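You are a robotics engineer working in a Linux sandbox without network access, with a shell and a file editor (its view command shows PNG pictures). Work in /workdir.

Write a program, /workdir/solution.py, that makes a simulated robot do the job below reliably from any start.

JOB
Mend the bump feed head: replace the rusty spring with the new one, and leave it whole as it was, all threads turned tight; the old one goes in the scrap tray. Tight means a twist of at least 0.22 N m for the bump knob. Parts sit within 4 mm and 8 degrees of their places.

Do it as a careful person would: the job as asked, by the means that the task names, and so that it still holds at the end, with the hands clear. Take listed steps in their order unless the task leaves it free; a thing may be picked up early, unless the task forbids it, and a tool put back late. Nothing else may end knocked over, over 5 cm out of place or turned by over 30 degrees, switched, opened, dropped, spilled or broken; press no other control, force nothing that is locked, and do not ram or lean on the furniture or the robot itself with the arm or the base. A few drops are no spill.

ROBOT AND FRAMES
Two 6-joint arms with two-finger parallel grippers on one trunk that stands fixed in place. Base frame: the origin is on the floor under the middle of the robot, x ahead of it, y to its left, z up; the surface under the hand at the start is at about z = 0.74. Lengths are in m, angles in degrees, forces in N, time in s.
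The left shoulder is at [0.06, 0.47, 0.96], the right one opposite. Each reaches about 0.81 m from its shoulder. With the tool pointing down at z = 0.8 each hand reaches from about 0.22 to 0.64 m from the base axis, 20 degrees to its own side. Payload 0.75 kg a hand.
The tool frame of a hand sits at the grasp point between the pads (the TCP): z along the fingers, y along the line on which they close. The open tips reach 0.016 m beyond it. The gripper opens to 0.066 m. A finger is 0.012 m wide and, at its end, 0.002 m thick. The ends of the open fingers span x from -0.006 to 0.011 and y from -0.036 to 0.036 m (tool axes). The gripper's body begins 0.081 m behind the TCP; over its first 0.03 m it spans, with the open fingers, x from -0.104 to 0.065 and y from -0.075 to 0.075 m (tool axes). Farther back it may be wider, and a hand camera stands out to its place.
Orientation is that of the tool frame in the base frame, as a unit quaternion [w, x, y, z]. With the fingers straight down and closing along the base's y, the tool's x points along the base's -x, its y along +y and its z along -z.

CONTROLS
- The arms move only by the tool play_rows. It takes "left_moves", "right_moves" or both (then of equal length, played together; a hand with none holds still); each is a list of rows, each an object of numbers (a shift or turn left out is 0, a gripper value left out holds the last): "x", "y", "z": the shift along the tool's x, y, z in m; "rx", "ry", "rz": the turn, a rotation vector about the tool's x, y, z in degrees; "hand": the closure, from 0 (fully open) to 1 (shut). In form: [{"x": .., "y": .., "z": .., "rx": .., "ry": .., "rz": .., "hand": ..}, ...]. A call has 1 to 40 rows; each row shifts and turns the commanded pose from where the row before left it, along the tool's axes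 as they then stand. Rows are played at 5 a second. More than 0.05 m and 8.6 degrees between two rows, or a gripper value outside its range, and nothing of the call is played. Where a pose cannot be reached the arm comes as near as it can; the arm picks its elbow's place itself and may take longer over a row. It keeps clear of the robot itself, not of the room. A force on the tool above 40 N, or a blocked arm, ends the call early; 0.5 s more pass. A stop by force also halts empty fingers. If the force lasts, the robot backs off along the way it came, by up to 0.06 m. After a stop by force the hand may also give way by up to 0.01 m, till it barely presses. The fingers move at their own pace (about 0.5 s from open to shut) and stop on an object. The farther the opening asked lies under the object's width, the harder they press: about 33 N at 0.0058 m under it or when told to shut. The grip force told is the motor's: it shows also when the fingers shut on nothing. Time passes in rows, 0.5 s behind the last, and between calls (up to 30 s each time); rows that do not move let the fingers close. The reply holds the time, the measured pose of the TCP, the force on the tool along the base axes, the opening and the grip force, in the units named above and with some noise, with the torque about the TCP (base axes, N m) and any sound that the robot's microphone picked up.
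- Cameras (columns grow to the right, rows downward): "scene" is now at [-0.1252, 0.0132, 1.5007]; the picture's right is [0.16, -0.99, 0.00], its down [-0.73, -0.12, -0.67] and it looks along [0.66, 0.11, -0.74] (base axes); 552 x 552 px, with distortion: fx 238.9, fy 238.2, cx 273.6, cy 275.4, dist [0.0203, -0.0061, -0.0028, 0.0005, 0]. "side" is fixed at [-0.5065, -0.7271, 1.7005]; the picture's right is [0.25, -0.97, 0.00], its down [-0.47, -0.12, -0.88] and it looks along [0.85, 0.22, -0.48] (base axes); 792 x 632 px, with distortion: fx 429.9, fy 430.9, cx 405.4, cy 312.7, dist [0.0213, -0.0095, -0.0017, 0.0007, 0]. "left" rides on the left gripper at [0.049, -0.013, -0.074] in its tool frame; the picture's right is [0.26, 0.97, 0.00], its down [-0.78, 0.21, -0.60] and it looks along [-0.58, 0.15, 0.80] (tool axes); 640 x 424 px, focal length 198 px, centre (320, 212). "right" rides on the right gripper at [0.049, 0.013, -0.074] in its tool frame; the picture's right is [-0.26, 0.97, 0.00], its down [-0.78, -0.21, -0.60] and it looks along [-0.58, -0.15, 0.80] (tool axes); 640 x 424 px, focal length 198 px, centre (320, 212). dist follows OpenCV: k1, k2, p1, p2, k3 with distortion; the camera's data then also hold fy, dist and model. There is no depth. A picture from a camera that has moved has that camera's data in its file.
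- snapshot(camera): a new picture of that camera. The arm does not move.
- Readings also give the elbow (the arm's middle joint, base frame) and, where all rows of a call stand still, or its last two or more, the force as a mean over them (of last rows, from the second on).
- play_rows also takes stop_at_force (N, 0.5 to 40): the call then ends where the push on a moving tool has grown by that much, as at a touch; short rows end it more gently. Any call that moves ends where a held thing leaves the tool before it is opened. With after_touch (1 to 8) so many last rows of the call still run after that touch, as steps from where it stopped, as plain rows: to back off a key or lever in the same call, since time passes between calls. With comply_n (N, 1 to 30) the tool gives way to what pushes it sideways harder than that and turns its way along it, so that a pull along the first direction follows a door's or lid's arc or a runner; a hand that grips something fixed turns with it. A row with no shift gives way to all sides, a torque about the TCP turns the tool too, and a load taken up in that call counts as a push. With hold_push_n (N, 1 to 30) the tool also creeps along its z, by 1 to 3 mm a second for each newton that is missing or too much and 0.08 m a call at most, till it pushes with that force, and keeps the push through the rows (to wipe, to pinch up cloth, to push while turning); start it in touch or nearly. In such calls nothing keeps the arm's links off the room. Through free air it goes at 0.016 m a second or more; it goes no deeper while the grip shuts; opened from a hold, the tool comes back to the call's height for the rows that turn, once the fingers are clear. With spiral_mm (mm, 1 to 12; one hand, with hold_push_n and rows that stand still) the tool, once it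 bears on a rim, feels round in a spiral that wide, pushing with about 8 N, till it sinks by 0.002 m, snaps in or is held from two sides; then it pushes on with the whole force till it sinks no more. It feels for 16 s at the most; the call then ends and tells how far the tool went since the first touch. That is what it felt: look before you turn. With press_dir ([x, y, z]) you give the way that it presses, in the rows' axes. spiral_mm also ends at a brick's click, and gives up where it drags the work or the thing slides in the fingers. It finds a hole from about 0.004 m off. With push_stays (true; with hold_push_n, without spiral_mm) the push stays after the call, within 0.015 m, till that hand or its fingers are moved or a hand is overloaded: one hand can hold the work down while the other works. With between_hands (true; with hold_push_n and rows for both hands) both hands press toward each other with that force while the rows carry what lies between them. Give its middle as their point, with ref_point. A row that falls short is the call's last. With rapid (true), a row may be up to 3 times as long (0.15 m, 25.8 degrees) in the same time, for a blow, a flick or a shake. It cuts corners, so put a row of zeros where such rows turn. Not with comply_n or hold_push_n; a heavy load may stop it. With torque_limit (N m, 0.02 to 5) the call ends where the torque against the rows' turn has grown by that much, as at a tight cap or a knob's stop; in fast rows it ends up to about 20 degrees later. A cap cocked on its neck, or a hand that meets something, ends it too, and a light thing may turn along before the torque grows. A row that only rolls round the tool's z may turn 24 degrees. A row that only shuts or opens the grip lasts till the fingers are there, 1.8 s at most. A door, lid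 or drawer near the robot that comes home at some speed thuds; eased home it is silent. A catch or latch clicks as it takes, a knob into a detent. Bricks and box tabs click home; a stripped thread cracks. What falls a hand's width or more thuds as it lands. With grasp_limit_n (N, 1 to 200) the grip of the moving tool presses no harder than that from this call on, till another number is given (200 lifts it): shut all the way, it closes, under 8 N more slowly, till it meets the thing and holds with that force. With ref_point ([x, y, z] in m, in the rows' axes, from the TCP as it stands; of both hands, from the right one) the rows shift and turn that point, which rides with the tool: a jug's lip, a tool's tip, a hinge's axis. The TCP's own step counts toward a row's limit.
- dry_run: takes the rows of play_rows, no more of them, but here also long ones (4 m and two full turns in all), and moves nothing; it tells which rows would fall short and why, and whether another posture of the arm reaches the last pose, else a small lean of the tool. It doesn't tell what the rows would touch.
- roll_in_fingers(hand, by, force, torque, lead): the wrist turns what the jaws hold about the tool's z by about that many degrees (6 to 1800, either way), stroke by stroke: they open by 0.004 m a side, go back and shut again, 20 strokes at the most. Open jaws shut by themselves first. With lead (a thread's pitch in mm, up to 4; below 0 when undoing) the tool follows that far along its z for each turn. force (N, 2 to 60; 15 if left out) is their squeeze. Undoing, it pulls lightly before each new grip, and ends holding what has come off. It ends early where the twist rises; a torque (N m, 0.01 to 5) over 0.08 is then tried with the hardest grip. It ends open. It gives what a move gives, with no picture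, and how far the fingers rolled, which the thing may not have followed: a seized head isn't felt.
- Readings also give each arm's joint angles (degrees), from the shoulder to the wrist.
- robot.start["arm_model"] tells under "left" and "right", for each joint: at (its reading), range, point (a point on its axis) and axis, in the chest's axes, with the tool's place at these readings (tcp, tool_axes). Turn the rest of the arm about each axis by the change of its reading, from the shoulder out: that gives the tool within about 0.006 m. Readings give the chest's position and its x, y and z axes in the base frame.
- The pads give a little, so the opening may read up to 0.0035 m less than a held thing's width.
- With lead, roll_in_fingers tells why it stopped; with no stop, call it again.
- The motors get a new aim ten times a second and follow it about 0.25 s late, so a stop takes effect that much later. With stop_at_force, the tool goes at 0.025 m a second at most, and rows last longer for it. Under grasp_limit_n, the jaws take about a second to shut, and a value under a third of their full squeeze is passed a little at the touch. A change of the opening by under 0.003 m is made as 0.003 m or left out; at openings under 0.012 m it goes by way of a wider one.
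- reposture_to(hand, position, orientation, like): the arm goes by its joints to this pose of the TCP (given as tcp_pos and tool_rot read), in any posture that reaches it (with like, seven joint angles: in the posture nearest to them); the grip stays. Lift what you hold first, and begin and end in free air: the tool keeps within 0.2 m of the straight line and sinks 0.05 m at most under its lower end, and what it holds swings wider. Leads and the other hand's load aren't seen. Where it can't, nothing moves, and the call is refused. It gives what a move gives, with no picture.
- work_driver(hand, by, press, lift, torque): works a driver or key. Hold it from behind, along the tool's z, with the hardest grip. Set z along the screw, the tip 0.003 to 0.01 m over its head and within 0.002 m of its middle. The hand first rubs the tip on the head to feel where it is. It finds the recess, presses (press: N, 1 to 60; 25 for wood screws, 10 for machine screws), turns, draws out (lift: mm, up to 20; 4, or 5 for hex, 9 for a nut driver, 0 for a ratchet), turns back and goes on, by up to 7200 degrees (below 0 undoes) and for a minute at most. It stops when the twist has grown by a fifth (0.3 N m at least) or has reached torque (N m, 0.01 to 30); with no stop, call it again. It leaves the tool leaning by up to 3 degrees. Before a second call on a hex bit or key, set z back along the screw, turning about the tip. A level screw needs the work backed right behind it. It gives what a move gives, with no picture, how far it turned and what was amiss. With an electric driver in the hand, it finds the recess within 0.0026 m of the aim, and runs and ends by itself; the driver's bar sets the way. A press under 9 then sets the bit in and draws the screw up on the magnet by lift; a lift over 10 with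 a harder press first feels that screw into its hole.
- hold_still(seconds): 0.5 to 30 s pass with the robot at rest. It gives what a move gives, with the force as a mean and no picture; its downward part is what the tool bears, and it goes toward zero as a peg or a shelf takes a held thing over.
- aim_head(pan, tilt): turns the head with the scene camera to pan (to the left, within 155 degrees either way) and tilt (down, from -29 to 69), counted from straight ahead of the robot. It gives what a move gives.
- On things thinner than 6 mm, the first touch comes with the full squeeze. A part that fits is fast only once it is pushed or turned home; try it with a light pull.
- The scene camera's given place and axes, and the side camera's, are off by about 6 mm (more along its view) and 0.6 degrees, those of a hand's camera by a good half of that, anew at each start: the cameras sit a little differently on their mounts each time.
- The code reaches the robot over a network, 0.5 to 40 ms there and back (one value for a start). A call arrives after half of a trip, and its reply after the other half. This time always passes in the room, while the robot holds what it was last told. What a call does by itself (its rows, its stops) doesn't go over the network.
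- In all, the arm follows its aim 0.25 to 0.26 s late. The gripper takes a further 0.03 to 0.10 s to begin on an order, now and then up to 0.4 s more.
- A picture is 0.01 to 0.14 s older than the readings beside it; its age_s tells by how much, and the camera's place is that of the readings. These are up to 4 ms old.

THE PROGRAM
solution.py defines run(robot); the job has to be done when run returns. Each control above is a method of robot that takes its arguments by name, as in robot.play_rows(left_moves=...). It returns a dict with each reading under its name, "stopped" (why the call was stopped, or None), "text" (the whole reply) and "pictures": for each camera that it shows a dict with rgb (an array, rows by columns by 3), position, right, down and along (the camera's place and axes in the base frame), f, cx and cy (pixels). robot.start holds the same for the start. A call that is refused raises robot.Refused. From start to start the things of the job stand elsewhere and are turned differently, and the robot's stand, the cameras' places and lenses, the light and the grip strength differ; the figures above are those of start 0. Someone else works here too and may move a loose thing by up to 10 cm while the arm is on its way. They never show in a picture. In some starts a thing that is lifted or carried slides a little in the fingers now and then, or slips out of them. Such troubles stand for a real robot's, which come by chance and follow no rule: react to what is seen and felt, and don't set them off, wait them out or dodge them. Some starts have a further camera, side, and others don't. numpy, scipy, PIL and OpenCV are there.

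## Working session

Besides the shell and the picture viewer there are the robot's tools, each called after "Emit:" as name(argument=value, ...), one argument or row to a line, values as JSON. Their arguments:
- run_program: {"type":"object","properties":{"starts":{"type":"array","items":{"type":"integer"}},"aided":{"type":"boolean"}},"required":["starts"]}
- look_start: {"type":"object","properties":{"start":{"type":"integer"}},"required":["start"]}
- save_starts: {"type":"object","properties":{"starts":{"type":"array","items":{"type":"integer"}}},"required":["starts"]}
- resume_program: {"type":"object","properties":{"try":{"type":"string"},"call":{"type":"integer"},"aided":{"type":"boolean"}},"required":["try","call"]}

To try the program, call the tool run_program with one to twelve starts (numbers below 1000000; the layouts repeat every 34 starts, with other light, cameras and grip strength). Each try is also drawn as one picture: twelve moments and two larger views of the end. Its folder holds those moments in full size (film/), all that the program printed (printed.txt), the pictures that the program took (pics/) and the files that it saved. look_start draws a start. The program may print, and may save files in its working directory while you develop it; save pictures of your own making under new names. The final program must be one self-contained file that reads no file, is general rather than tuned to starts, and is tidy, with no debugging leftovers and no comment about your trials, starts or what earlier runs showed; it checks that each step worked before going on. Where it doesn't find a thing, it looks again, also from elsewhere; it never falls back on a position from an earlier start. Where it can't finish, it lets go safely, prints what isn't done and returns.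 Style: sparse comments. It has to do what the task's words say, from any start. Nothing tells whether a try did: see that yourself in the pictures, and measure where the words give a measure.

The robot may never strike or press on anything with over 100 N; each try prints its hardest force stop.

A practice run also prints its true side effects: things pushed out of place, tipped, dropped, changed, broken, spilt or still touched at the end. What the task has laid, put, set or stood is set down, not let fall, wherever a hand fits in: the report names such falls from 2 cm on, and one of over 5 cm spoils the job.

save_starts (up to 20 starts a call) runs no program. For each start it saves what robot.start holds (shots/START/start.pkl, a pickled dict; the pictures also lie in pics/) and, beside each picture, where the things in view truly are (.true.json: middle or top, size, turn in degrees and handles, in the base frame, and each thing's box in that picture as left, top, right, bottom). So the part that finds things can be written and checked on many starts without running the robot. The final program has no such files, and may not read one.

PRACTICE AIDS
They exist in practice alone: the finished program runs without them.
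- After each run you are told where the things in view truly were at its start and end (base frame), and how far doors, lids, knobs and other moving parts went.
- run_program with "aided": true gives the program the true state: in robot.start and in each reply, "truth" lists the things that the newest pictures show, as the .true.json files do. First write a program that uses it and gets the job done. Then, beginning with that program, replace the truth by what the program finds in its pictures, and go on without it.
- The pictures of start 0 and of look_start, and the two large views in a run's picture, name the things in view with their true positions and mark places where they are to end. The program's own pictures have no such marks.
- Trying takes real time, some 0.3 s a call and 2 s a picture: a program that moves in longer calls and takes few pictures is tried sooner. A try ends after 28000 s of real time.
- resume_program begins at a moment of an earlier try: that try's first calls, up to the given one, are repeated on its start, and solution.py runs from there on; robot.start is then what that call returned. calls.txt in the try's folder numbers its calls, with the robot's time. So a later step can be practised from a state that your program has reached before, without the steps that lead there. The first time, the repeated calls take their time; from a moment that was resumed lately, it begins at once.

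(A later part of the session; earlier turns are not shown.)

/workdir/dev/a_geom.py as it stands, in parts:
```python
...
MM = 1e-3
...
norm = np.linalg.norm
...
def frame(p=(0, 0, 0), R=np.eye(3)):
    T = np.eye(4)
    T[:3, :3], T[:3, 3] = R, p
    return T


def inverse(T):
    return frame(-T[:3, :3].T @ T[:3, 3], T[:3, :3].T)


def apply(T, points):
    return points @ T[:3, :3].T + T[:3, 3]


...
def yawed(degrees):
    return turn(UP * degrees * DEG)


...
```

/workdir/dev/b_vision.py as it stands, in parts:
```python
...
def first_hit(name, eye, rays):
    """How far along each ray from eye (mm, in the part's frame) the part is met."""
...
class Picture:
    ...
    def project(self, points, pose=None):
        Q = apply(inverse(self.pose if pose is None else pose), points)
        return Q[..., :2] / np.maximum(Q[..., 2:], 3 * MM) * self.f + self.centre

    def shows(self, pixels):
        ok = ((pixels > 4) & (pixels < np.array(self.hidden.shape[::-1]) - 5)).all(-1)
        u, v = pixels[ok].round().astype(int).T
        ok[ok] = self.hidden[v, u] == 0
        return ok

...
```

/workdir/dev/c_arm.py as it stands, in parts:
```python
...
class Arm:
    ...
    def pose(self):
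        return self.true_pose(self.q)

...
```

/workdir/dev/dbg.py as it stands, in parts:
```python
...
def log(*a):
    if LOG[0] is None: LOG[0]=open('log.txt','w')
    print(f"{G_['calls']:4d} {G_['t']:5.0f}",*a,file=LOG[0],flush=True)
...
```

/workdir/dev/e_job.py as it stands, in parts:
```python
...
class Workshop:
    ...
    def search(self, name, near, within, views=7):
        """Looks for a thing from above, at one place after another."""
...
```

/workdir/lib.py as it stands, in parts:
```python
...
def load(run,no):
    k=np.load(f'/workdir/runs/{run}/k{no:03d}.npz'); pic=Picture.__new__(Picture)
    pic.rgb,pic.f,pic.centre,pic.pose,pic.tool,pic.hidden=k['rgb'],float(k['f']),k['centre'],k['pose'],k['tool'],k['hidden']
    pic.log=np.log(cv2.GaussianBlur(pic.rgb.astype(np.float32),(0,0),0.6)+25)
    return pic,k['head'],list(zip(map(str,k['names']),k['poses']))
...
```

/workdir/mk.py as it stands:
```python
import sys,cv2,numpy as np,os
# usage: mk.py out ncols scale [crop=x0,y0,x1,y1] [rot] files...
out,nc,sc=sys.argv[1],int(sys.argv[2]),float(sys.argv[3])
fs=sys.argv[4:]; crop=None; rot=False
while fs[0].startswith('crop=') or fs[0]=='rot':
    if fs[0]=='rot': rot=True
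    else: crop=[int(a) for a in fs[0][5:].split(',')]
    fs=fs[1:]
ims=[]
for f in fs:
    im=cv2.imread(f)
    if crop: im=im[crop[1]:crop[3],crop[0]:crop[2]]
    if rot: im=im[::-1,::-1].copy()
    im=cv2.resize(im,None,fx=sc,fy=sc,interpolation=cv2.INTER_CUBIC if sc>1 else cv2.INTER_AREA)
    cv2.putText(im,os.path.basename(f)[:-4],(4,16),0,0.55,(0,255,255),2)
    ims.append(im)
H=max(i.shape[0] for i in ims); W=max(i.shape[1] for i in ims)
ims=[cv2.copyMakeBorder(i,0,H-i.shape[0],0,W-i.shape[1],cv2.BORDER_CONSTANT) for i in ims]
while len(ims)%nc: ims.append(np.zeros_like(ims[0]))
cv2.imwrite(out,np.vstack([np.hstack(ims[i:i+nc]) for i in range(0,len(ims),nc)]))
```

Emit:
run_program(
  starts=[111,112,113,114,115,116,117,118,119,120,121,122],
  aided=true,
)

```text
start 111: the program ran to its end; ended at 514 s after 380 calls; force stops 0; side effects: none; picture: runs/030_start111/film.png
truly, at the start (base frame, m): new spring middle [0.31, 0.118, 0.753], turned -150.0 degrees; head cover middle [0.42, 0.08, 0.812], turned -90.0 degrees; bump knob middle [0.42, 0.08, 0.841], turned -90.0 degrees; scrap tray top [0.44, -0.17, 0.744], turned -90.0 degrees; scrap tray middle [0.44, -0.17, 0.751], turned -90.0 degrees; leaflet middle [0.67, 0.0, 0.873], turned -88.0 degrees
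truly, at the end (base frame, m): new spring middle [0.421, 0.079, 0.787], turned -144.0 degrees; head cover middle [0.42, 0.08, 0.812], turned -90.0 degrees; bump knob middle [0.42, 0.08, 0.841], turned 119.0 degrees; rusty spring middle [0.439, -0.169, 0.757], turned -126.0 degrees; scrap tray top [0.44, -0.17, 0.744], turned -90.0 degrees; hose coupler middle [0.27, 0.675, 0.765], turned -90.0 degrees; scrap tray middle [0.44, -0.17, 0.751], turned -90.0 degrees; nozzle cap middle [0.345, 0.7, 0.748], turned -90.0 degrees
[18 23s] head [422.7  72.8] left {'tray': ('[  11.3 -252.8]', 90), 'spring': ('[-109.8   43.3]', 0)}
[380 514s] DONE
[380 514s] real 762 cpu 35

start 112: the program ran to its end; ended at 519 s after 388 calls; force stops 0; side effects: none; picture: runs/030_start112/film.png
truly, at the start (base frame, m): new spring middle [0.3, 0.032, 0.753], turned 86.0 degrees; head cover middle [0.37, 0.18, 0.812], turned -90.0 degrees; bump knob middle [0.37, 0.18, 0.841], turned -90.0 degrees; scrap tray top [0.39, -0.07, 0.744], turned -90.0 degrees; scrap tray middle [0.39, -0.07, 0.751], turned -90.0 degrees; leaflet middle [0.609, 0.211, 0.873], turned -105.0 degrees
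truly, at the end (base frame, m): new spring middle [0.369, 0.179, 0.787], turned 103.0 degrees; head cover middle [0.37, 0.18, 0.812], turned -91.0 degrees; bump knob middle [0.37, 0.18, 0.841], turned 101.0 degrees; rusty spring middle [0.392, -0.063, 0.757], turned -124.0 degrees; scrap tray top [0.39, -0.07, 0.744], turned -90.0 degrees; leaflet middle [0.609, 0.211, 0.873], turned -105.0 degrees; scrap tray middle [0.39, -0.07, 0.751], turned -90.0 degrees
[18 23s] head [374.2 188.1] left {'tray': ('[  25.8 -252.1]', 90), 'spring': ('[ -69.  -148.4]', 0)}
[388 519s] DONE
[388 519s] real 763 cpu 34

start 113: the program ran to its end; ended at 524 s after 388 calls; force stops 0; side effects: none; picture: runs/030_start113/film.png
truly, at the start (base frame, m): new spring middle [0.283, 0.009, 0.753], turned 71.0 degrees; head cover middle [0.37, 0.13, 0.812], turned -90.0 degrees; bump knob middle [0.37, 0.13, 0.841], turned -90.0 degrees; scrap tray top [0.39, -0.12, 0.744], turned -90.0 degrees; scrap tray middle [0.39, -0.12, 0.751], turned -90.0 degrees; leaflet middle [0.632, 0.191, 0.873], turned -78.0 degrees
truly, at the end (base frame, m): new spring middle [0.37, 0.128, 0.787], turned 88.0 degrees; head cover middle [0.37, 0.13, 0.812], turned -86.0 degrees; bump knob middle [0.37, 0.13, 0.841], turned 106.0 degrees; rusty spring middle [0.391, -0.119, 0.757], turned -116.0 degrees; scrap tray top [0.39, -0.12, 0.744], turned -90.0 degrees; scrap tray middle [0.39, -0.12, 0.751], turned -90.0 degrees; hose coupler middle [0.22, 0.725, 0.765], turned -90.0 degrees; nozzle cap middle [0.295, 0.75, 0.748], turned -90.0 degrees; leaflet middle [0.632, 0.191, 0.873], turned -78.0 degrees
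[18 22s] head [368.5 125.8] left {'tray': ('[  27.5 -249.8]', 90), 'spring': ('[ -84.4 -123.4]', 0)}
[388 524s] DONE
[388 524s] real 778 cpu 33

start 114: the program ran to its end; ended at 558 s after 410 calls; force stops 0; side effects: none; picture: runs/030_start114/film.png
truly, at the start (base frame, m): new spring middle [0.386, -0.008, 0.753], turned 170.0 degrees; head cover middle [0.37, 0.13, 0.812], turned -90.0 degrees; bump knob middle [0.37, 0.13, 0.841], turned -90.0 degrees; scrap tray top [0.39, -0.12, 0.744], turned -90.0 degrees; scrap tray middle [0.39, -0.12, 0.751], turned -90.0 degrees; leaflet middle [0.591, 0.231, 0.873], turned -90.0 degrees
truly, at the end (base frame, m): head cover middle [0.37, 0.13, 0.812], turned -90.0 degrees; bump knob middle [0.37, 0.13, 0.841], turned 108.0 degrees; rusty spring middle [0.393, -0.112, 0.757], turned -120.0 degrees; scrap tray top [0.39, -0.12, 0.744], turned -90.0 degrees; leaflet middle [0.595, 0.231, 0.873], turned -90.0 degrees; scrap tray middle [0.39, -0.12, 0.751], turned -90.0 degrees; nozzle cap middle [0.295, 0.75, 0.748], turned -90.0 degrees
[18 23s] head [368.6 135.9] left {'tray': ('[  31.4 -249.9]', 90), 'spring': ('[  21.8 -139.2]', 0)}
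[410 558s] DONE
[410 558s] real 842 cpu 34

start 115: the program ran to its end; ended at 546 s after 405 calls; force stops 0; side effects: none; picture: runs/030_start115/film.png
truly, at the start (base frame, m): new spring middle [0.402, -0.008, 0.753], turned 157.0 degrees; wound spool middle [0.37, 0.13, 0.805], turned -90.0 degrees; head cover middle [0.37, 0.13, 0.812], turned -90.0 degrees; bump knob middle [0.37, 0.13, 0.841], turned -90.0 degrees; scrap tray top [0.39, -0.12, 0.744], turned -90.0 degrees; scrap tray middle [0.39, -0.12, 0.751], turned -90.0 degrees; leaflet middle [0.587, 0.225, 0.873], turned -86.0 degrees
truly, at the end (base frame, m): head cover middle [0.37, 0.13, 0.812], turned -88.0 degrees; bump knob middle [0.37, 0.13, 0.841], turned 119.0 degrees; rusty spring middle [0.392, -0.119, 0.757], turned -121.0 degrees; scrap tray top [0.39, -0.12, 0.744], turned -90.0 degrees; scrap tray middle [0.39, -0.12, 0.751], turned -90.0 degrees; leaflet middle [0.587, 0.225, 0.873], turned -86.0 degrees; hose coupler middle [0.22, 0.725, 0.765], turned -90.0 degrees; nozzle cap middle [0.295, 0.75, 0.748], turned -90.0 degrees
[18 22s] head [370.4 129.3] left {'tray': ('[  21.6 -251.3]', 90), 'spring': ('[  31.7 -140.1]', 0)}
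[405 546s] DONE
[405 546s] real 817 cpu 35

start 116: the program ran to its end; ended at 548 s after 408 calls; force stops 0; side effects: none; picture: runs/030_start116/film.png
truly, at the start (base frame, m): new spring middle [0.322, -0.182, 0.753], turned 151.0 degrees; head cover middle [0.42, 0.08, 0.812], turned -90.0 degrees; bump knob middle [0.42, 0.08, 0.841], turned -90.0 degrees; scrap tray top [0.44, -0.17, 0.744], turned -90.0 degrees; scrap tray middle [0.44, -0.17, 0.751], turned -90.0 degrees
truly, at the end (base frame, m): head cover middle [0.42, 0.08, 0.812], turned -87.0 degrees; bump knob middle [0.42, 0.08, 0.841], turned 122.0 degrees; rusty spring middle [0.44, -0.169, 0.757], turned -125.0 degrees; scrap tray top [0.44, -0.17, 0.744], turned -90.0 degrees; scrap tray middle [0.44, -0.17, 0.751], turned -90.0 degrees; hose coupler middle [0.27, 0.675, 0.765], turned -90.0 degrees; nozzle cap middle [0.345, 0.7, 0.748], turned -90.0 degrees
[18 23s] head [428.5  90.5] left {'tray': ('[  11.5 -252.5]', 90), 'spring': ('[-110.1 -261.7]', 0)}
[408 548s] DONE
[408 548s] real 819 cpu 35

start 117: the program ran to its end; ended at 543 s after 398 calls; force stops 0; side effects: none; picture: runs/030_start117/film.png
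truly, at the start (base frame, m): new spring middle [0.359, -0.034, 0.753], turned -124.0 degrees; head cover middle [0.42, 0.08, 0.812], turned -90.0 degrees; bump knob middle [0.42, 0.08, 0.841], turned -90.0 degrees; scrap tray top [0.44, -0.17, 0.744], turned -90.0 degrees; scrap tray middle [0.44, -0.17, 0.751], turned -90.0 degrees; leaflet middle [0.654, 0.131, 0.873], turned -77.0 degrees
truly, at the end (base frame, m): new spring middle [0.419, 0.079, 0.787], turned -101.0 degrees; head cover middle [0.42, 0.08, 0.812], turned -90.0 degrees; bump knob middle [0.42, 0.08, 0.841], turned 124.0 degrees; rusty spring middle [0.441, -0.167, 0.757], turned -130.0 degrees; scrap tray top [0.44, -0.17, 0.744], turned -90.0 degrees; hose coupler middle [0.27, 0.675, 0.765], turned -90.0 degrees; scrap tray middle [0.44, -0.17, 0.751], turned -90.0 degrees; nozzle cap middle [0.345, 0.7, 0.748], turned -90.0 degrees
[18 23s] head [422.2  79.4] left {'tray': ('[  21.8 -249.4]', 90), 'spring': ('[ -60.4 -115.2]', 0)}
[398 542s] DONE
[398 542s] real 798 cpu 36

start 118: the program ran to its end; ended at 517 s after 380 calls; force stops 0; side effects: none; picture: runs/030_start118/film.png
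truly, at the start (base frame, m): new spring middle [0.301, 0.101, 0.753], turned 154.0 degrees; head cover middle [0.42, 0.08, 0.812], turned -90.0 degrees; bump knob middle [0.42, 0.08, 0.841], turned -90.0 degrees; scrap tray top [0.419, -0.066, 0.744], turned -101.0 degrees; scrap tray middle [0.419, -0.066, 0.751], turned -101.0 degrees
truly, at the end (base frame, m): new spring middle [0.419, 0.079, 0.787], turned 163.0 degrees; head cover middle [0.42, 0.08, 0.812], turned -90.0 degrees; bump knob middle [0.42, 0.08, 0.841], turned 122.0 degrees; rusty spring middle [0.421, -0.066, 0.757], turned -117.0 degrees; scrap tray top [0.419, -0.066, 0.744], turned -101.0 degrees; hose coupler middle [0.27, 0.675, 0.765], turned -90.0 degrees; nozzle cap middle [0.345, 0.7, 0.748], turned -90.0 degrees; scrap tray middle [0.419, -0.066, 0.751], turned -101.0 degrees
[18 22s] head [417.   81.6] left {'tray': ('[   5.  -145.6]', 78), 'spring': ('[-119.3   18.7]', 0)}
[380 517s] DONE
[380 517s] real 756 cpu 33

start 119: the program ran to its end; ended at 541 s after 400 calls; force stops 0; side effects: none; picture: runs/030_start119/film.png
truly, at the start (base frame, m): new spring middle [0.412, -0.017, 0.753], turned 110.0 degrees; head cover middle [0.37, 0.13, 0.812], turned -90.0 degrees; bump knob middle [0.37, 0.13, 0.841], turned -90.0 degrees; scrap tray top [0.39, -0.12, 0.744], turned -90.0 degrees; scrap tray middle [0.39, -0.12, 0.751], turned -90.0 degrees; leaflet middle [0.606, 0.064, 0.873], turned -94.0 degrees
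truly, at the end (base frame, m): head cover middle [0.37, 0.13, 0.812], turned -90.0 degrees; bump knob middle [0.37, 0.13, 0.841], turned 115.0 degrees; rusty spring middle [0.393, -0.114, 0.757], turned -113.0 degrees; scrap tray top [0.39, -0.12, 0.744], turned -90.0 degrees; scrap tray middle [0.39, -0.12, 0.751], turned -90.0 degrees; hose coupler middle [0.22, 0.725, 0.765], turned -90.0 degrees
[18 22s] head [365.8 141.4] left {'tray': ('[  10.2 -253.4]', 90), 'spring': ('[  34.8 -150.3]', 0)}
[400 541s] DONE
[400 541s] real 806 cpu 35

start 120: the program ran to its end; ended at 546 s after 403 calls; force stops 0; side effects: none; picture: runs/030_start120/film.png
truly, at the start (base frame, m): new spring middle [0.445, -0.09, 0.753], turned 104.0 degrees; wound spool middle [0.47, 0.23, 0.805], turned -90.0 degrees; head cover middle [0.47, 0.23, 0.812], turned -90.0 degrees; bump knob middle [0.47, 0.23, 0.841], turned -90.0 degrees; scrap tray top [0.463, 0.117, 0.744], turned -180.0 degrees; scrap tray middle [0.463, 0.117, 0.751], turned -180.0 degrees; leaflet middle [0.674, 0.116, 0.873], turned -93.0 degrees
truly, at the end (base frame, m): new spring middle [0.468, 0.23, 0.787], turned 155.0 degrees; head cover middle [0.47, 0.23, 0.812], turned -90.0 degrees; bump knob middle [0.47, 0.23, 0.841], turned 120.0 degrees; rusty spring middle [0.464, 0.117, 0.757], turned -101.0 degrees; scrap tray top [0.463, 0.117, 0.744], turned -180.0 degrees; scrap tray middle [0.463, 0.117, 0.751], turned -180.0 degrees
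[18 23s] head [459.2 223.7] left {'tray': ('[  -5.2 -111.7]', 0), 'spring': ('[ -25.5 -324.4]', 0)}
[403 546s] DONE
[403 546s] real 801 cpu 32

start 121: the program ran to its end; ended at 562 s after 409 calls; force stops 0; side effects: none; picture: runs/030_start121/film.png
truly, at the start (base frame, m): new spring middle [0.376, 0.025, 0.753], turned -117.0 degrees; wound spool middle [0.42, 0.13, 0.805], turned -90.0 degrees; head cover middle [0.42, 0.13, 0.812], turned -90.0 degrees; bump knob middle [0.42, 0.13, 0.841], turned -90.0 degrees; scrap tray top [0.44, -0.12, 0.744], turned -90.0 degrees; scrap tray middle [0.44, -0.12, 0.751], turned -90.0 degrees; leaflet middle [0.687, 0.101, 0.873], turned -96.0 degrees
truly, at the end (base frame, m): new spring middle [0.419, 0.131, 0.787], turned -152.0 degrees; head cover middle [0.42, 0.13, 0.812], turned -90.0 degrees; bump knob middle [0.42, 0.13, 0.841], turned 125.0 degrees; rusty spring middle [0.442, -0.12, 0.757], turned -113.0 degrees; scrap tray top [0.44, -0.12, 0.744], turned -90.0 degrees; hose coupler middle [0.27, 0.725, 0.765], turned -90.0 degrees; scrap tray middle [0.44, -0.12, 0.751], turned -90.0 degrees; nozzle cap middle [0.345, 0.75, 0.748], turned -90.0 degrees
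[18 23s] head [424.2 129. ] left {'tray': ('[  41.8 -249. ]', 96), 'spring': ('[ -35.7 -109. ]', 0)}
[409 562s] DONE
[409 562s] real 844 cpu 35

start 122: the program ran to its end; ended at 548 s after 404 calls; force stops 0; side effects: none; picture: runs/030_start122/film.png
truly, at the start (base frame, m): new spring middle [0.478, 0.077, 0.753], turned 172.0 degrees; head cover middle [0.47, -0.07, 0.812], turned -90.0 degrees; bump knob middle [0.47, -0.07, 0.841], turned -90.0 degrees; scrap tray top [0.485, -0.201, 0.744], turned 163.0 degrees; scrap tray middle [0.485, -0.201, 0.751], turned 163.0 degrees; leaflet middle [0.72, -0.023, 0.873], turned -81.0 degrees
truly, at the end (base frame, m): new spring middle [0.471, -0.069, 0.787], turned 135.0 degrees; head cover middle [0.47, -0.07, 0.812], turned -90.0 degrees; bump knob middle [0.47, -0.07, 0.841], turned 164.0 degrees; rusty spring middle [0.488, -0.2, 0.757], turned -102.0 degrees; scrap tray top [0.485, -0.201, 0.744], turned 163.0 degrees; hose coupler middle [0.32, 0.525, 0.765], turned -90.0 degrees; nozzle cap middle [0.395, 0.55, 0.748], turned -90.0 degrees; scrap tray middle [0.485, -0.201, 0.751], turned 163.0 degrees
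[20 25s] head [468.6 -69.4] right {'tray': ('[  17.4 -130.6]', 162), 'spring': ('[  7.1 146.3]', 0)}
[404 548s] DONE
[404 548s] real 801 cpu 33
```

```bash
cd /workdir; python3 dig.py 030; awk '/===== 11/{f=1} /===== 12/{f=0} f' runs/030_start122/log.txt | grep -v "FIT\|CAND\|regrip" | cut -c1-175 | tail -42
```

```text
111 | 121:TILT thrust ring 21 z73; 123:s4 fit ring q0.28 d2 t1; 131:s4 fit ring q0.38 d2 t10; snap@19 | Tz 0.6
112 | 18:s0 fit spring q0.0 d0 t0; 228:grasp touch 9; snap@26 | Tz 0.48 0.63
113 | snap@28 | Tz 0.37 0.5 0.49 0.59
114 | 122:TILT thrust ring 24 z72; 130:s4 fit ring q0.54 d1 t13; snap@21 | Tz 0.51 0.36 0.5 0.54
115 | 162:MOVED rusty spring 49; 166:s6 fit old spring q0.61 d7 t0; snap@20 | Tz 0.29 0.7
116 | 18:s0 fit spring q0.28 d2 t0; snap@21 | Tz 0.28 0.53
117 | 113:TILT thrust ring 19 z73; 124:s4 fit ring q0.25 d1 t2; 134:s4 fit ring q0.56 d1 t12; 190:MOVED new spring 58; 192:MOVED new spring 35; snap@28 | Tz 0.42 0.7
118 | snap@22 | Tz 0.17 0.67
119 | snap@17 | Tz 0.25 0.5 0.51 0.64
120 | 265:MOVED wound spool 54; snap@17 | Tz 0.02 0.59
121 | 190:MOVED new spring 28; 191:MOVED new spring 16; 192:MOVED new spring 8; snap@18 | Tz 0.4 0.54
122 | 122:TILT thrust ring 24 z72; snap@24 | Tz 0.12 0.42 0.53
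 342   438    r close_on.set_gap 2 p [-145.1 -144.7   17.9] e [ 0.5  0.6 -0.1] F [1 2 0] Tz -0.07 gap 43.5   
 343   441       TRUTH bump knob [0.471, -0.071, 0.877] yaw 30.0 tilt 0 [0.865, 0.889]
 343   441    r travel.go 13 p [  0.6  -1.8 142.1] e [ 0.6 -1.8  4.2] F [-13 -13  -2] Tz -0.1 gap 43.5 foot 124.7  
 344   443    r put_on.spin 7 p [  1.3  -0.8 141.5] e [2.1 0.  3.6] F [-4 -4  1] Tz -0.08 gap 43.5 foot 124.0  
 345   443  LOOK r True 0.86 197 [ 0.7  0.4  0.3  0.1 -0.2 -0.1]
 346   444       TRUTH bump knob [0.47, -0.07, 0.866] yaw -173.0 tilt 0 [0.855, 0.878]
 346   444    r put_on.thread_on 1 p [  0.9   0.3 132. ] e [ 0.6  0.3 -1.6] F [-4 -4  2] Tz -0.01 gap 43.5 foot 115.8  
 347   444  LOOK r True 0.82 187 [-0.2  0.2  1.1  0.1 -0.1 -0. ]
 348   445       TRUTH bump knob [0.47, -0.069, 0.863] yaw -173.0 tilt 1 [0.851, 0.874]
 348   445    r bears.step 2 p [  0.5   0.8 129. ] e [ 0.9  0.8 -0.5] F [2 2 3] Tz 0.02 gap 43.5 foot 112.6  
 349   446       TRUTH bump knob [0.47, -0.07, 0.857] yaw -173.0 tilt 0 [0.845, 0.869]
 349   446    r bears.step 2 p [ -0.3  -0.  123.2] e [ 0.3  0.5 -1.3] F [ 0 -1  3] Tz 0.03 gap 43.5 foot 106.9  
 350   447    r bears.step 1 p [ -0.1   0.2 122. ] e [0.1 0.7 0.1] F [2 2 3] Tz -0.01 gap 43.5 foot 105.7  
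 351   448       TRUTH bump knob [0.47, -0.07, 0.853] yaw -173.0 tilt 1 [0.841, 0.865]
 351   448    r bears.step 1 p [  0.1   0.3 119.7] e [0.3 0.8 0.3] F [1 1 3] Tz 0.03 gap 43.5 foot 103.4  
 352   448       TRUTH bump knob [0.47, -0.07, 0.848] yaw -173.0 tilt 0 [0.837, 0.86]
 352   448    r bears.step 1 p [ -0.2  -0.1 114.7] e [-0.   0.5 -2.2] F [4 2 2] Tz 0.05 gap 43.5 foot 98.4  
 353   449    r bears.step 1 p [ -0.1   0.  114.6] e [0.1 0.6 0.2] F [2 0 5] Tz 0.06 gap 43.5 foot 98.3  
 354   450    r bears.step 2 p [ -0.    0.1 114.5] e [0.2 0.6 4.1] F [ 6  5 11] Tz 0.07 gap 43.5 foot 98.2  
 355   454    r screw_on.spin 14 p [ -0.2   0.3 112.8] e [-0.3  1.   3.5] F [-9 -8  4] Tz 0.07 gap 43.5 foot 96.5  
 356   454    r pull.step 2 p [ -0.3   0.4 112.8] e [-0.4  1.1  0.2] F [-3 -2 -6] Tz 0.05 gap 43.5 foot 96.5  
 357   455    r pull.step 1 p [ -0.4   0.4 112.9] e [-0.5  1.1 -3.1] F [ -8  -8 -13] Tz 0.06 gap 43.5 foot 96.5  
 361   463    r close_on.set_gap 2 p [  0.9   0.6 118.1] e [ 0.9 -0.8  1.3] F [8 8 4] Tz 0.02 gap 45.2   
 362   468    r screw_on.spin 14 p [  0.3   1.1 116.5] e [-0.1 -0.2  1. ] F [1 1 1] Tz 0.12 gap 45.2 foot 95.7  
 367   476    r close_on.set_gap 2 p [  0.9   0.4 115.4] e [ 0.3 -0.4  0.9] F [-13 -12   0] Tz 0.04 gap 44.7   
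 368   481    r screw_on.spin 14 p [  0.5   1.  113.9] e [-0.3  0.4  0.7] F [-4 -4  0] Tz 0.17 gap 44.4 foot 94.7  
 371   488    r close_on.set_gap 2 p [  1.3   0.8 112.5] e [ 1.5 -0.3 -0.3] F [12 10  2] Tz 0.05 gap 44.4   
 372   493    r screw_on.spin 14 p [  0.4   1.9 111.6] e [ 0.3  0.9 -0.1] F [5 6 0] Tz 0.1 gap 44.1 foot 93.9  
 378   502    r close_on.set_gap 2 p [ -0.1   0.1 112.4] e [-0.5  0.9 -0. ] F [6 7 0] Tz -0.01 gap 45.5   
 379   507    r screw_on.spin 14 p [ -0.3   0.3 111.5] e [-0.9  1.3  0.2] F [-11 -11   0] Tz 0.07 gap 45.5 foot 92.8  
 382   514    r close_on.set_gap 2 p [  0.2   0.3 111.7] e [ 0.  -0.5  0.2] F [5 6 0] Tz 0.02 gap 44.1   
 383   519    r screw_on.spin 14 p [  0.1   0.5 110.7] e [-0.3 -0.1  0.4] F [2 1 0] Tz 0.13 gap 44.1 foot 91.5  
 386   526    r close_on.set_gap 2 p [ -0.9  -0.3 110. ] e [ 0.  -0.5  0.1] F [4 4 1] Tz 0.01 gap 45.2   
 387   530    r screw_on.spin 14 p [ -0.1  -0.4 109.5] e [0. 0. 0.] F [0 2 1] Tz -0.41 gap 45.5 foot 90.8 stopped in row 13 (right hand): the torque grew by the amount asked; 
 393   537    r close_on.set_gap 2 p [ -1.4  -0.6 109. ] e [-1.3  0.9 -0.1] F [ 5  6 -1] Tz -0.06 gap 44.7   
 394   537    r tighten.spin 1 p [ -1.4  -0.6 109. ] e [-1.3  0.9 -0.1] F [12 12  0] Tz 0.12 gap 44.7 foot 90.3  
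 395   538    r tighten.spin 1 p [ -1.5  -0.5 109.1] e [-1.5  1.   0. ] F [-4 -3  0] Tz 0.42 gap 44.7 foot 90.4  
 396   539    r tighten.spin 1 p [ -1.6  -0.6 109.1] e [-1.6  0.9 -0. ] F [ 5  6 -1] Tz 0.53 gap 44.7 foot 90.3  
 397   540    r release.set_gap 2 p [ -1.7  -0.6 109.3] e [-0.1 -0.1  0.2] F [ 0  0 -1] Tz -0.02 gap 63.5   
 398   542    r put_on.release 6 p [ -1.5  -0.2 158.4] e [0.1 0.4 4.1] F [-1  0 -5] Tz -0.08 gap 63.5   
 399   543    r put_on.spin 1 p [ -0.1   1.1 162.6] e [1.6 1.7 8.3] F [12 12  0] Tz -0.16 gap 63.5   
 400   543  LOOK r True 0.78 212 [-0.2 -0.3  0.  -0.1 -0.  -0. ]
```

```bash
cd /workdir; cat > t30.py <<'E'
import sys,re,glob,numpy as np
for d in sorted(sum((glob.glob(f'runs/{p}_start*') for p in sys.argv[1:]),[])):
    y0=None; y=None; tz=[]; stop=''; n=0; prev=None
    for l in open(d+'/log.txt'):
        m=re.search(r'TRUTH bump knob \[(.*?)\] yaw (\S+) tilt (\S+) \[(.*?),',l)
        if m: y=float(m[2]); z=m[4]
        if 'screw_on.spin' in l:
            n+=1
            if y0 is None: y0=y
            stop=re.search(r'Tz (\S+)',l)[1]+(' stop' if 'torque grew' in l else ' free')
        if 'MISHAP the thread' in l: y0=None; n=0
        if 'tighten' in l: tz.append(re.search(r'Tz (\S+)',l)[1])
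    print(d[5:],y0,y,z,round((y0-y)%360),n,stop,*tz)
E
python3 t30.py 029 030
```

```text
029_start100 143.0 143.0 0.837 0 7 -0.28 stop 0.37 0.59
029_start101 136.0 136.0 0.837 0 7 -0.57 stop 0.07 0.34 0.51 0.54
029_start102 146.0 146.0 0.837 0 7 -0.26 stop 0.39 0.65
029_start103 143.0 143.0 0.837 0 7 -0.32 stop 0.39 0.48 0.52 0.63
029_start104 135.0 135.0 0.837 0 7 -0.37 stop 0.23 0.41 0.48 0.52 0.49 0.49 0.47 0.52 0.61
029_start105 142.0 142.0 0.837 0 7 -0.33 stop 0.28 0.38 0.62
029_start106 133.0 133.0 0.837 0 8 -0.29 stop 0.17 0.57
029_start107 145.0 145.0 0.837 0 7 -0.45 stop -0.06 0.41 0.41 0.59
029_start108 137.0 137.0 0.838 0 7 -0.27 stop 0.17 0.35 0.41 0.47 0.39 0.35 0.48 0.6
029_start109 130.0 130.0 0.837 0 7 -0.16 stop 0.36 0.63
029_start110 124.0 124.0 0.837 0 7 -0.28 stop 0.25 0.7
029_start89 148.0 148.0 0.837 0 7 -0.19 stop 0.63
030_start111 144.0 144.0 0.837 0 7 -0.34 stop 0.6
030_start112 119.0 119.0 0.837 0 7 -0.23 stop 0.48 0.63
030_start113 146.0 146.0 0.837 0 7 -0.31 stop 0.37 0.5 0.49 0.59
030_start114 147.0 147.0 0.837 0 7 -0.25 stop 0.31 0.32 0.38 0.42 0.47 0.44 0.43 0.49 0.42 0.44 0.51 0.36 0.5 0.54
030_start115 144.0 144.0 0.837 0 7 -0.28 stop 0.29 0.7
030_start116 146.0 146.0 0.837 0 7 -0.27 stop 0.28 0.53
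030_start117 148.0 148.0 0.837 0 7 -0.45 stop 0.42 0.7
030_start118 146.0 146.0 0.837 0 7 -0.33 stop 0.17 0.67
030_start119 138.0 138.0 0.837 0 7 -0.29 stop 0.25 0.5 0.51 0.64
030_start120 145.0 145.0 0.837 0 7 -0.33 stop 0.02 0.59
030_start121 150.0 150.0 0.837 0 7 -0.24 stop 0.4 0.54
030_start122 -173.0 -173.0 0.837 0 7 -0.41 stop 0.12 0.42 0.53
```

```bash
cd /workdir; awk '{ if (match($0,/F \[[^]]*\]/)) print }' runs/030_start114/log.txt | grep -v "regrip\|unscrew\|screw_on\|tighten\|bears\|pull\|press" | awk '{print}' | python3 -c "
import sys,re,numpy as np
for l in sys.stdin:
    e=np.array([float(x) for x in re.search(r' e \[(.*?)\]',l)[1].split()]); p=np.array([float(x) for x in re.search(r' p \[(.*?)\]',l)[1].split()])
    if p[0]>25 or np.linalg.norm(e)>5: print(l[:150].rstrip())
"
```

```text
   1     3    l park.go 6 p [280.8 395.8 267.6] e [ 0.8 -3.7 -2.4] F [ 4 -4  2] Tz 0.07 gap 65.9
   2     6    r travel.go 12 p [298.9  32.1 262.1] e [-1.  -0.9  2.1] F [-1  1  2] Tz -0.09 gap 65.9
   4     8    r travel.go 8 p [308.5  45.  230.2] e [ 2.6 -0.6  0.2] F [ -6 -11  -3] Tz -0.07 gap 65.9
   6     9    r travel.go 1 p [308.6  45.1 230.3] e [0.1 0.1 0.1] F [ -6 -11  -2] Tz -0.1 gap 65.9
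   7    11    r go.spin 4 p [308.3  45.7 231. ] e [-0.3  0.8  0.8] F [ -6 -11  -3] Tz 0.08 gap 65.9
   8    11    r travel.go 1 p [304.5  46.6 231.1] e [-1.4  1.   1.1] F [-2 -8 -1] Tz 0.09 gap 65.9
  10    15    r park.go 14 p [ 279.6 -398.2  265.5] e [-0.4  1.3 -4.5] F [4 3 2] Tz -0.13 gap 65.9
  11    17    l travel.go 9 p [338.6 164.7 261.9] e [1.6 5.3 1.9] F [-6  7 -4] Tz 0.07 gap 65.9
  13    20    l travel.go 9 p [339.3 155.7 230.2] e [ 0.6 -1.8  0.2] F [ 2 -1  3] Tz -0.1 gap 65.9
  15    20    l travel.go 1 p [339.2 155.7 230. ] e [-0.1  0.  -0.2] F [0 1 3] Tz -0.11 gap 65.9
  16    22    l go.spin 4 p [338.8 156.5 229.3] e [-0.4  0.9 -0.9] F [1 0 2] Tz 0.08 gap 65.9
  17    23    l travel.go 2 p [339.6 157.7 231.9] e [0.9 0.3 1.9] F [ 6 -7  1] Tz 0.12 gap 65.9
 172   256    r travel.go 11 p [  26.5 -245.7  141.2] e [ 0.3 -0.7 -4.6] F [ 8 10 -2] Tz -0.04 gap 22.7 foot 114.8
 174   258    r travel.go 5 p [  28.6 -243.3   52.4] e [-1.6  3.7  0. ] F [-1  2  3] Tz -0.03 gap 22.7 foot 26.0
 180   264    r release.set_gap 2 p [  30.8 -243.2   29.9] e [-0.1 -0.   0.1] F [-1 -1 -1] Tz -0.03 gap 41.6
 181   265    r set_down.release 5 p [  30.6 -243.2   74.1] e [-0.2  0.  -0.8] F [ 0 -1 -5] Tz -0.01 gap 41.6
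 203   293    r park.go 16 p [ -92.3 -533.9  263.5] e [-3.8  1.4 -6.5] F [6 3 2] Tz -0.09 gap 42.2
 406   552    l park.go 10 p [-94.1 262.5 272. ] e [-5.5 -1.2  2. ] F [ 5 -3  2] Tz 0.05 gap 63.6
 410   558    r park.go 10 p [ -92.7 -534.8  267.2] e [-4.1  0.6 -2.8] F [5 4 2] Tz -0.08 gap 42.2
```

View /workdir/runs/030_start114/film.png

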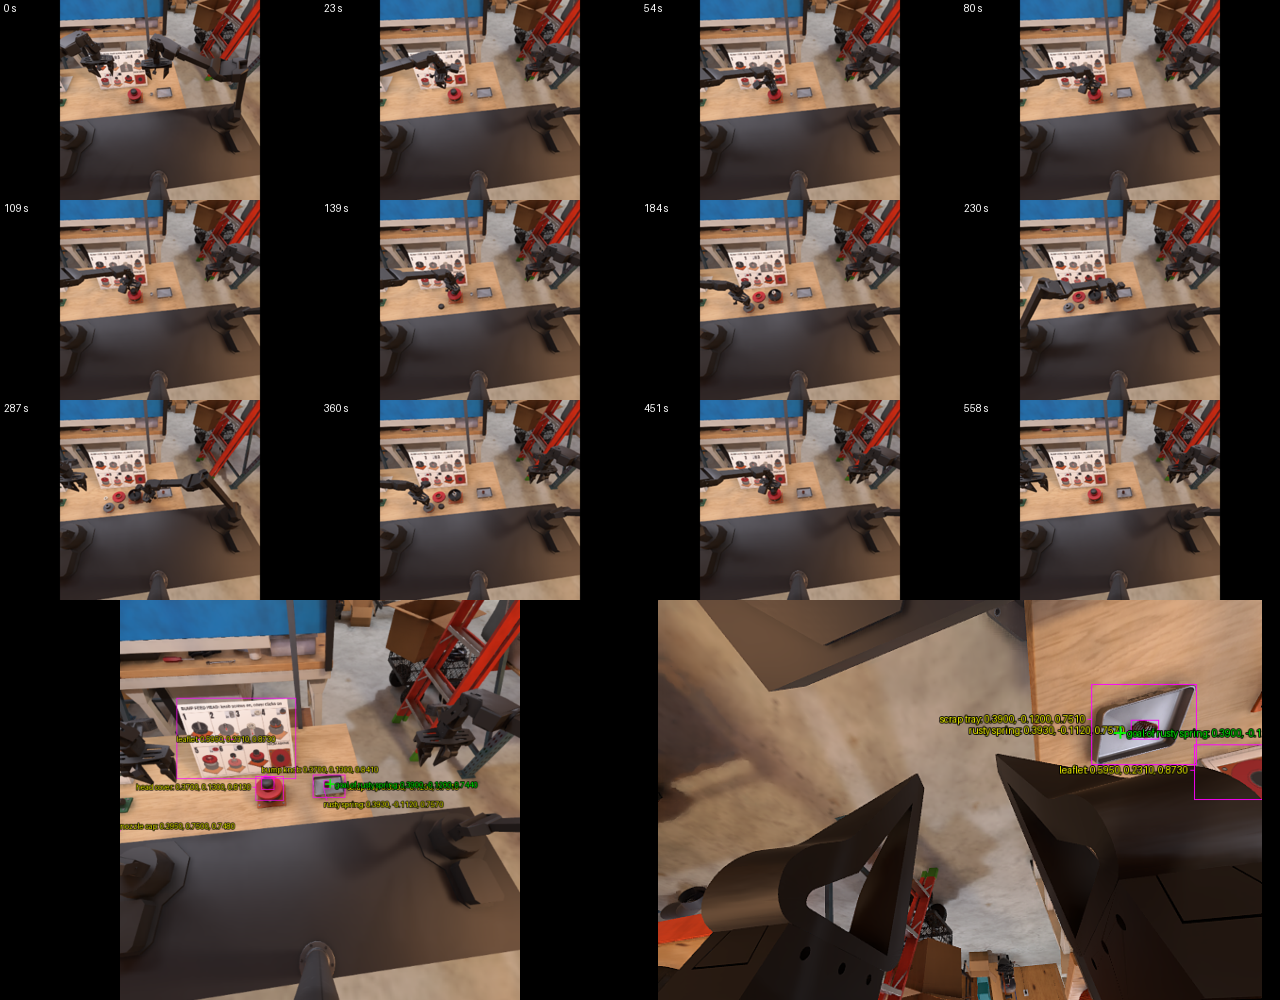

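```bash
cd /workdir; awk '/===== 11/{f=1} /===== 12/{f=0} f' runs/030_start114/log.txt | grep -v "FIT\|CAND" | cut -c1-150 | tail -28; awk '/===== 11/{f=1} /===== 12/{f=0} f' runs/029_start104/log.txt | grep "tighten\|close_on" | cut -c1-150 | tail -10; ls runs/030_start114/pics | head -5; ls runs/030_start114/pics | wc -l
```

```text
 378   517    l regrip.set_gap 2 p [  1.8  -1.2 110.2] e [-0.1  0.1  0. ] F [-2  3 -1] Tz -0.04 gap 65.9   
 379   520    l regrip.spin 14 p [  2.   -2.2 110.2] e [ 0.3 -1.   0. ] F [1 0 0] Tz -0.11 gap 65.9   
 380   521    l regrip.settle 1 p [ -0.3  -0.  108.6] e [-0.3 -0.  -1.2] F [-4  5  1] Tz 0.04 gap 65.9   
 381   524    l close_on.set_gap 2 p [  0.5  -0.7 108.6] e [ 0.8 -0.7 -0. ] F [-1  0  0] Tz 0.04 gap 44.1   
 382   529    l screw_on.spin 14 p [  3.4  -0.5 107.9] e [0. 0. 0.] F [ 2 -1  2] Tz -0.25 gap 44.9 foot 90.6 stopped in row 14 (left hand): the torque
 383   530    l regrip.set_gap 2 p [  2.8  -1.7 107.9] e [-0.6 -1.3  0. ] F [ 2 -2 -2] Tz -0.14 gap 65.5   
 384   532    l regrip.spin 6 p [  2.3  -1.4 108. ] e [-1.2 -1.4  0.1] F [ 3 -3 -1] Tz -0.1 gap 65.5   
 385   533    l regrip.settle 1 p [ -2.8  -2.9 108.1] e [-2.8 -2.9 -0.6] F [-2  2  0] Tz -0.12 gap 65.5   
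 386   533    l regrip.settle 1 p [ -1.2  -0.1 108.8] e [-1.2 -0.1  0.1] F [-5  6  0] Tz 0.0 gap 65.5   
 387   535    l close_on.set_gap 2 p [ -0.4   1.2 108.7] e [ 0.8  1.4 -0.1] F [ 1 -2  0] Tz -0.03 gap 44.3   
 388   536    l tighten.spin 1 p [ -0.4   1.3 108.7] e [ 0.8  1.4 -0.1] F [0 0 0] Tz 0.31 gap 44.3 foot 90.2  
 389   536    l tighten.spin 1 p [ -0.5   1.3 108.7] e [ 0.7  1.4 -0.1] F [ 0  0 -1] Tz 0.32 gap 44.3 foot 90.2  
 390   537    l tighten.spin 1 p [ -0.6   1.6 108.8] e [ 0.6  1.7 -0. ] F [ 0  1 -1] Tz 0.38 gap 44.1 foot 90.3  
 391   538    l tighten.spin 1 p [ -0.5   1.6 108.8] e [ 0.6  1.7 -0. ] F [ 3 -2  0] Tz 0.42 gap 44.1 foot 90.3  
 392   539    l tighten.spin 1 p [ -0.6   1.7 108.7] e [ 0.6  1.8 -0. ] F [0 1 0] Tz 0.47 gap 44.1 foot 90.3  
 393   540    l tighten.spin 1 p [ -0.8   1.6 108.8] e [0.4 1.7 0. ] F [0 0 1] Tz 0.44 gap 44.1 foot 90.4  
 394   540    l tighten.spin 1 p [ -0.7   1.5 108.8] e [ 0.5  1.6 -0. ] F [ 4 -4  1] Tz 0.43 gap 44.1 foot 90.3  
 395   541    l tighten.spin 1 p [ -0.8   1.7 108.8] e [0.4 1.8 0.1] F [0 0 1] Tz 0.49 gap 43.9 foot 90.4  
 396   542    l tighten.spin 1 p [ -0.7   1.6 108.9] e [0.5 1.7 0.1] F [ 4 -4  1] Tz 0.42 gap 43.9 foot 90.4  
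 397   542    l tighten.spin 1 p [ -0.6   1.5 108.8] e [0.5 1.7 0. ] F [ 0 -1  0] Tz 0.44 gap 43.9 foot 90.4  
 398   543    l tighten.spin 1 p [ -0.9   1.7 108.8] e [0.3 1.9 0.1] F [0 0 0] Tz 0.51 gap 43.9 foot 90.4  
 399   544    l tighten.spin 1 p [ -0.6   1.6 108.8] e [0.6 1.8 0. ] F [ 3 -3  0] Tz 0.36 gap 43.7 foot 90.4  
 400   545    l tighten.spin 1 p [ -0.7   1.6 108.8] e [0.5 1.8 0. ] F [-4  3  0] Tz 0.5 gap 43.7 foot 90.4  
 401   545    l tighten.spin 1 p [ -0.5   1.5 108.9] e [0.6 1.6 0.1] F [-4  3  0] Tz 0.54 gap 43.7 foot 90.5  
 402   547    l release.set_gap 2 p [ -1.2   0.6 108.9] e [-0.7 -0.9 -0. ] F [ 2 -2  0] Tz 0.06 gap 63.6   
 403   548    l put_on.release 5 p [ -2.    0.9 153.9] e [-0.8  0.3  0. ] F [-1  1 -5] Tz -0.09 gap 63.6   
 404   549    l put_on.spin 1 p [ -1.7   0.6 155. ] e [-0.4  0.   1.1] F [ 1 -1 -5] Tz -0.15 gap 63.6   
 405   549  LOOK l True 0.77 210 [ 0.2  0.1  0.5 -0.  -0.1 -0. ]
 409   548    l close_on.set_gap 2 p [ -0.4   1.4 107.8] e [0.8 1.3 0.1] F [ 8 -6  0] Tz -0.22 gap 43.9   
 410   549    l tighten.spin 1 p [ -0.4   1.4 107.8] e [0.8 1.3 0. ] F [ 8 -8  0] Tz 0.23 gap 43.9 foot 90.3  
 411   549    l tighten.spin 1 p [ -0.4   1.4 107.8] e [0.8 1.2 0.1] F [ 12 -12   0] Tz 0.41 gap 43.9 foot 90.3  
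 412   550    l tighten.spin 1 p [ -0.5   1.6 107.8] e [0.7 1.5 0.1] F [  8 -10   1] Tz 0.48 gap 43.9 foot 90.3  
 413   551    l tighten.spin 1 p [ -0.4   1.7 107.8] e [0.7 1.6 0.1] F [ 9 -8 -1] Tz 0.52 gap 43.7 foot 90.3  
 414   552    l tighten.spin 1 p [ -0.4   1.7 107.8] e [0.7 1.6 0.1] F [10 -9 -1] Tz 0.49 gap 43.7 foot 90.3  
 415   552    l tighten.spin 1 p [ -0.5   1.8 107.8] e [0.7 1.7 0.1] F [ 9 -9  0] Tz 0.49 gap 43.7 foot 90.3  
 416   553    l tighten.spin 1 p [ -0.4   1.6 107.8] e [0.7 1.5 0. ] F [  9 -10   0] Tz 0.47 gap 43.7 foot 90.3  
 417   554    l tighten.spin 1 p [ -0.3   1.5 107.8] e [0.9 1.3 0. ] F [ 8 -9  0] Tz 0.52 gap 43.7 foot 90.3  
 418   554    l tighten.spin 1 p [ -0.4   1.6 107.8] e [0.8 1.4 0.1] F [-5  4  0] Tz 0.61 gap 43.7 foot 90.3  
000_left.json
000_left.png
000_right.json
000_right.png
000_scene.json
138
```

```bash
cd /workdir; cat > t31.py <<'E'
from lib import *
run='030_start114'
for f in sorted(glob.glob(f'runs/{run}/k*.npz')):
    no=int(f[-7:-4]); pic,head,things=load(run,no)
    xs=np.arange(95,160,.5); out=[]
    for y in range(-90,300,10):
        P=apply(head@frame(R=yawed(180*(head[0,0]<0))),np.c_[xs,0*xs+y,0*xs]*MM); u=pic.project(P)
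        if not pic.shows(u).all(): continue
        e=pic.pose[:3,3]
        if any(np.isfinite(first_hit(n,apply(inverse(T),e)/MM,(P-e)@T[:3,:3]/MM)).any() for n,T in [('housing',head),*things] if n!='tray'): continue
        c=cv2.remap(pic.log,u[None].astype(np.float32),None,cv2.INTER_LINEAR)[0]; b=c[:,2]-c[:,0]; g=b[4:]-b[:-4]
        if g.max()>.1: out.append(xs[2+g.argmax()])
    if len(out)>3: print(no,len(out),np.median(out),end=' | ')
E
python3 t31.py; grep -n "=====" runs/030_start114/log.txt | cut -c1-60; grep "TRUTH" runs/030_start114/log.txt | grep "\[0.74, " | cut -c1-90
```

```text
3 5 129.5 | 5 20 128.5 | 9 7 130.0 | 12 9 127.5 | 14 6 128.75 | 18 21 128.0 | 20 25 128.5 | 62 9 127.0 | 66 4 132.5 | 74 9 131.5 | 76 22 129.0 | 89 17 128.5 | 91 5 129.5 | 99 18 129.5 | 101 26 128.5 | 111 23 128.0 | 113 13 131.0 | 120 24 133.5 | 122 25 128.0 | 130 19 128.0 | 132 7 127.0 | 140 12 132.5 | 142 23 132.5 | 152 22 132.5 | 154 4 136.0 | 164 4 140.25 | 166 8 134.0 | 169 4 134.75 | 187 13 132.0 | 190 14 133.0 | 202 5 134.5 | 213 21 132.5 | 219 20 132.5 | 236 20 133.0 | 238 9 132.0 | 241 10 133.0 | 245 23 132.5 | 251 18 132.5 | 264 23 133.0 | 266 20 131.75 | 269 18 132.0 | 273 22 132.5 | 282 18 132.5 | 296 25 132.5 | 298 14 132.0 | 301 16 132.0 | 305 18 133.0 | 312 16 133.0 | 332 21 133.0 | 334 9 135.0 | 337 9 136.0 | 342 9 130.5 | 344 10 130.5 | 405 25 133.0 | 5:   0     0 ===== 0 finding the things
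82:  18    23 ===== 1 taking the knob out
169:  74   131 ===== 2 taking the cover out
223:  99   158 ===== 3 taking the spool out
275: 120   184 ===== 4 taking the ring out
332: 140   209 ===== 5 taking the old spring out
383: 161   237 ===== 6 scrapping the old spring
437: 185   268 ===== 7 putting the spring in
551: 236   327 ===== 8 putting the ring in
617: 264   357 ===== 9 putting the spool in
695: 296   390 ===== 10 putting the cover in
772: 332   424 ===== 11 putting the knob in
875: 405   549 ===== 12 checking the scrap tray
   0     0       TRUTH new spring [0.386, -0.008, 0.753] yaw 170.0 tilt 0 [0.74, 0.766]
   0     0       TRUTH scrap tray [0.39, -0.12, 0.751] yaw -90.0 tilt 0 [0.74, 0.762]
   1     3       TRUTH hose coupler [0.22, 0.725, 0.765] yaw -90.0 tilt 0 [0.74, 0.79]
   1     3       TRUTH nozzle cap [0.295, 0.75, 0.748] yaw -90.0 tilt 0 [0.74, 0.756]
 116   181       TRUTH wound spool [0.293, 0.34, 0.766] yaw -73.0 tilt 1 [0.74, 0.791]
 157   233       TRUTH rusty spring [0.311, -0.004, 0.753] yaw -104.0 tilt 1 [0.74, 0.766]
 198   285       TRUTH new spring [0.322, 0.006, 0.753] yaw 177.0 tilt 0 [0.74, 0.766]
```

```bash
cd /workdir; awk '$1>=128 && $1<=142' runs/030_start114/log.txt | grep -v "FIT" | cut -c1-150; python3 mk.py v/m.png 2 0.5 runs/030_start114/o130.jpg runs/030_start114/o132.jpg runs/030_start114/o140.jpg runs/030_start114/o142.jpg
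```

```text
 128   195       TRUTH thrust ring [0.372, 0.128, 0.838] yaw -91.0 tilt 21 [0.827, 0.85]
 128   195    l lift_out.step 3 p [  2.8  -1.9 112.2] e [-0.8  0.2 -1.9] F [-1  1 -5] Tz -0.05 gap 28.6 foot 96.4  
 129   197       TRUTH thrust ring [0.373, 0.127, 0.855] yaw -91.0 tilt 22 [0.843, 0.867]
 129   197    l lift_out.step 5 p [  4.   -3.1 128.3] e [-0.1 -1.  -1.1] F [-1  0 -4] Tz -0.02 gap 28.6 foot 112.6  
 130   197  LOOK l True 0.74 355 [ 0.3  0.  -0.5  0.   0.1  0. ]
 131   201       TRUTH thrust ring [0.392, 0.383, 0.766] yaw -56.0 tilt 2 [0.761, 0.771]
 131   201    l travel.go 17 p [ 16.2 253.4  39.5] e [-0.5 -1.9 -0.1] F [ 2 -1  2] Tz 0.03 gap 28.6 foot 21.9  
 132   201  LOOK l False 0.0 0 [0. 0. 0. 0. 0. 0.]
 133   203       TRUTH thrust ring [0.392, 0.383, 0.758] yaw -57.0 tilt 2 [0.753, 0.763]
 133   203    l bears.step 3 p [ 16.2 254.1  31.3] e [-0.4 -1.2 -0.3] F [0 0 2] Tz 0.1 gap 28.6 foot 14.1  
 134   204       TRUTH thrust ring [0.393, 0.383, 0.751] yaw -57.0 tilt 2 [0.746, 0.757]
 134   204    l bears.step 3 p [ 17.1 254.1  24.8] e [ 0.5 -1.3  1.1] F [-1  0  5] Tz 0.05 gap 28.3 foot 7.5  
 135   205       TRUTH thrust ring [0.393, 0.383, 0.747] yaw -57.0 tilt 2 [0.742, 0.753]
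 135   205    l bears.step 2 p [ 17.1 253.9  20.9] e [ 0.5 -1.5  1.7] F [ 0 -1  6] Tz 0.05 gap 28.3 foot 3.6  
 136   206    l bears.step 1 p [ 17.2 253.9  19.3] e [ 0.6 -1.5  2.1] F [-2  1  7] Tz 0.09 gap 28.3 foot 2.0  
 137   206    l bears.step 1 p [ 17.2 253.9  18.5] e [ 0.5 -1.5  3.4] F [-2  0 10] Tz 0.1 gap 28.3 foot 1.3  
 138   207    l release.set_gap 2 p [ 17.4 253.9  17.8] e [ 0.2 -0.2 -0.1] F [-1 -1  0] Tz 0.06 gap 48.3   
 139   209    l set_down.release 6 p [ 17.3 253.5  61.8] e [-0.1 -0.4 -1. ] F [-1  0 -4] Tz -0.01 gap 48.3   
 140   209  LOOK l False 0.0 0 [0. 0. 0. 0. 0. 0.]
 140   209  CAND ring [('[ 11.4 256.1]', 0, 0.78), ('[131.4 282.1]', 0, 0.49), ('[131.4 228.1]', 0, 0.36), ('[135.4 178.1]', 0, 0.25)]
 140   209 ===== 5 taking the old spring out
 141   213    l travel.go 14 p [  1.3   1.3 136.7] e [0.7 2.  1.3] F [-6  7  0] Tz -0.12 gap 48.3   
 142   213  LOOK l True 0.79 439 [-0.5  0.1 -0.1 -0.   0.2 -0. ]
```

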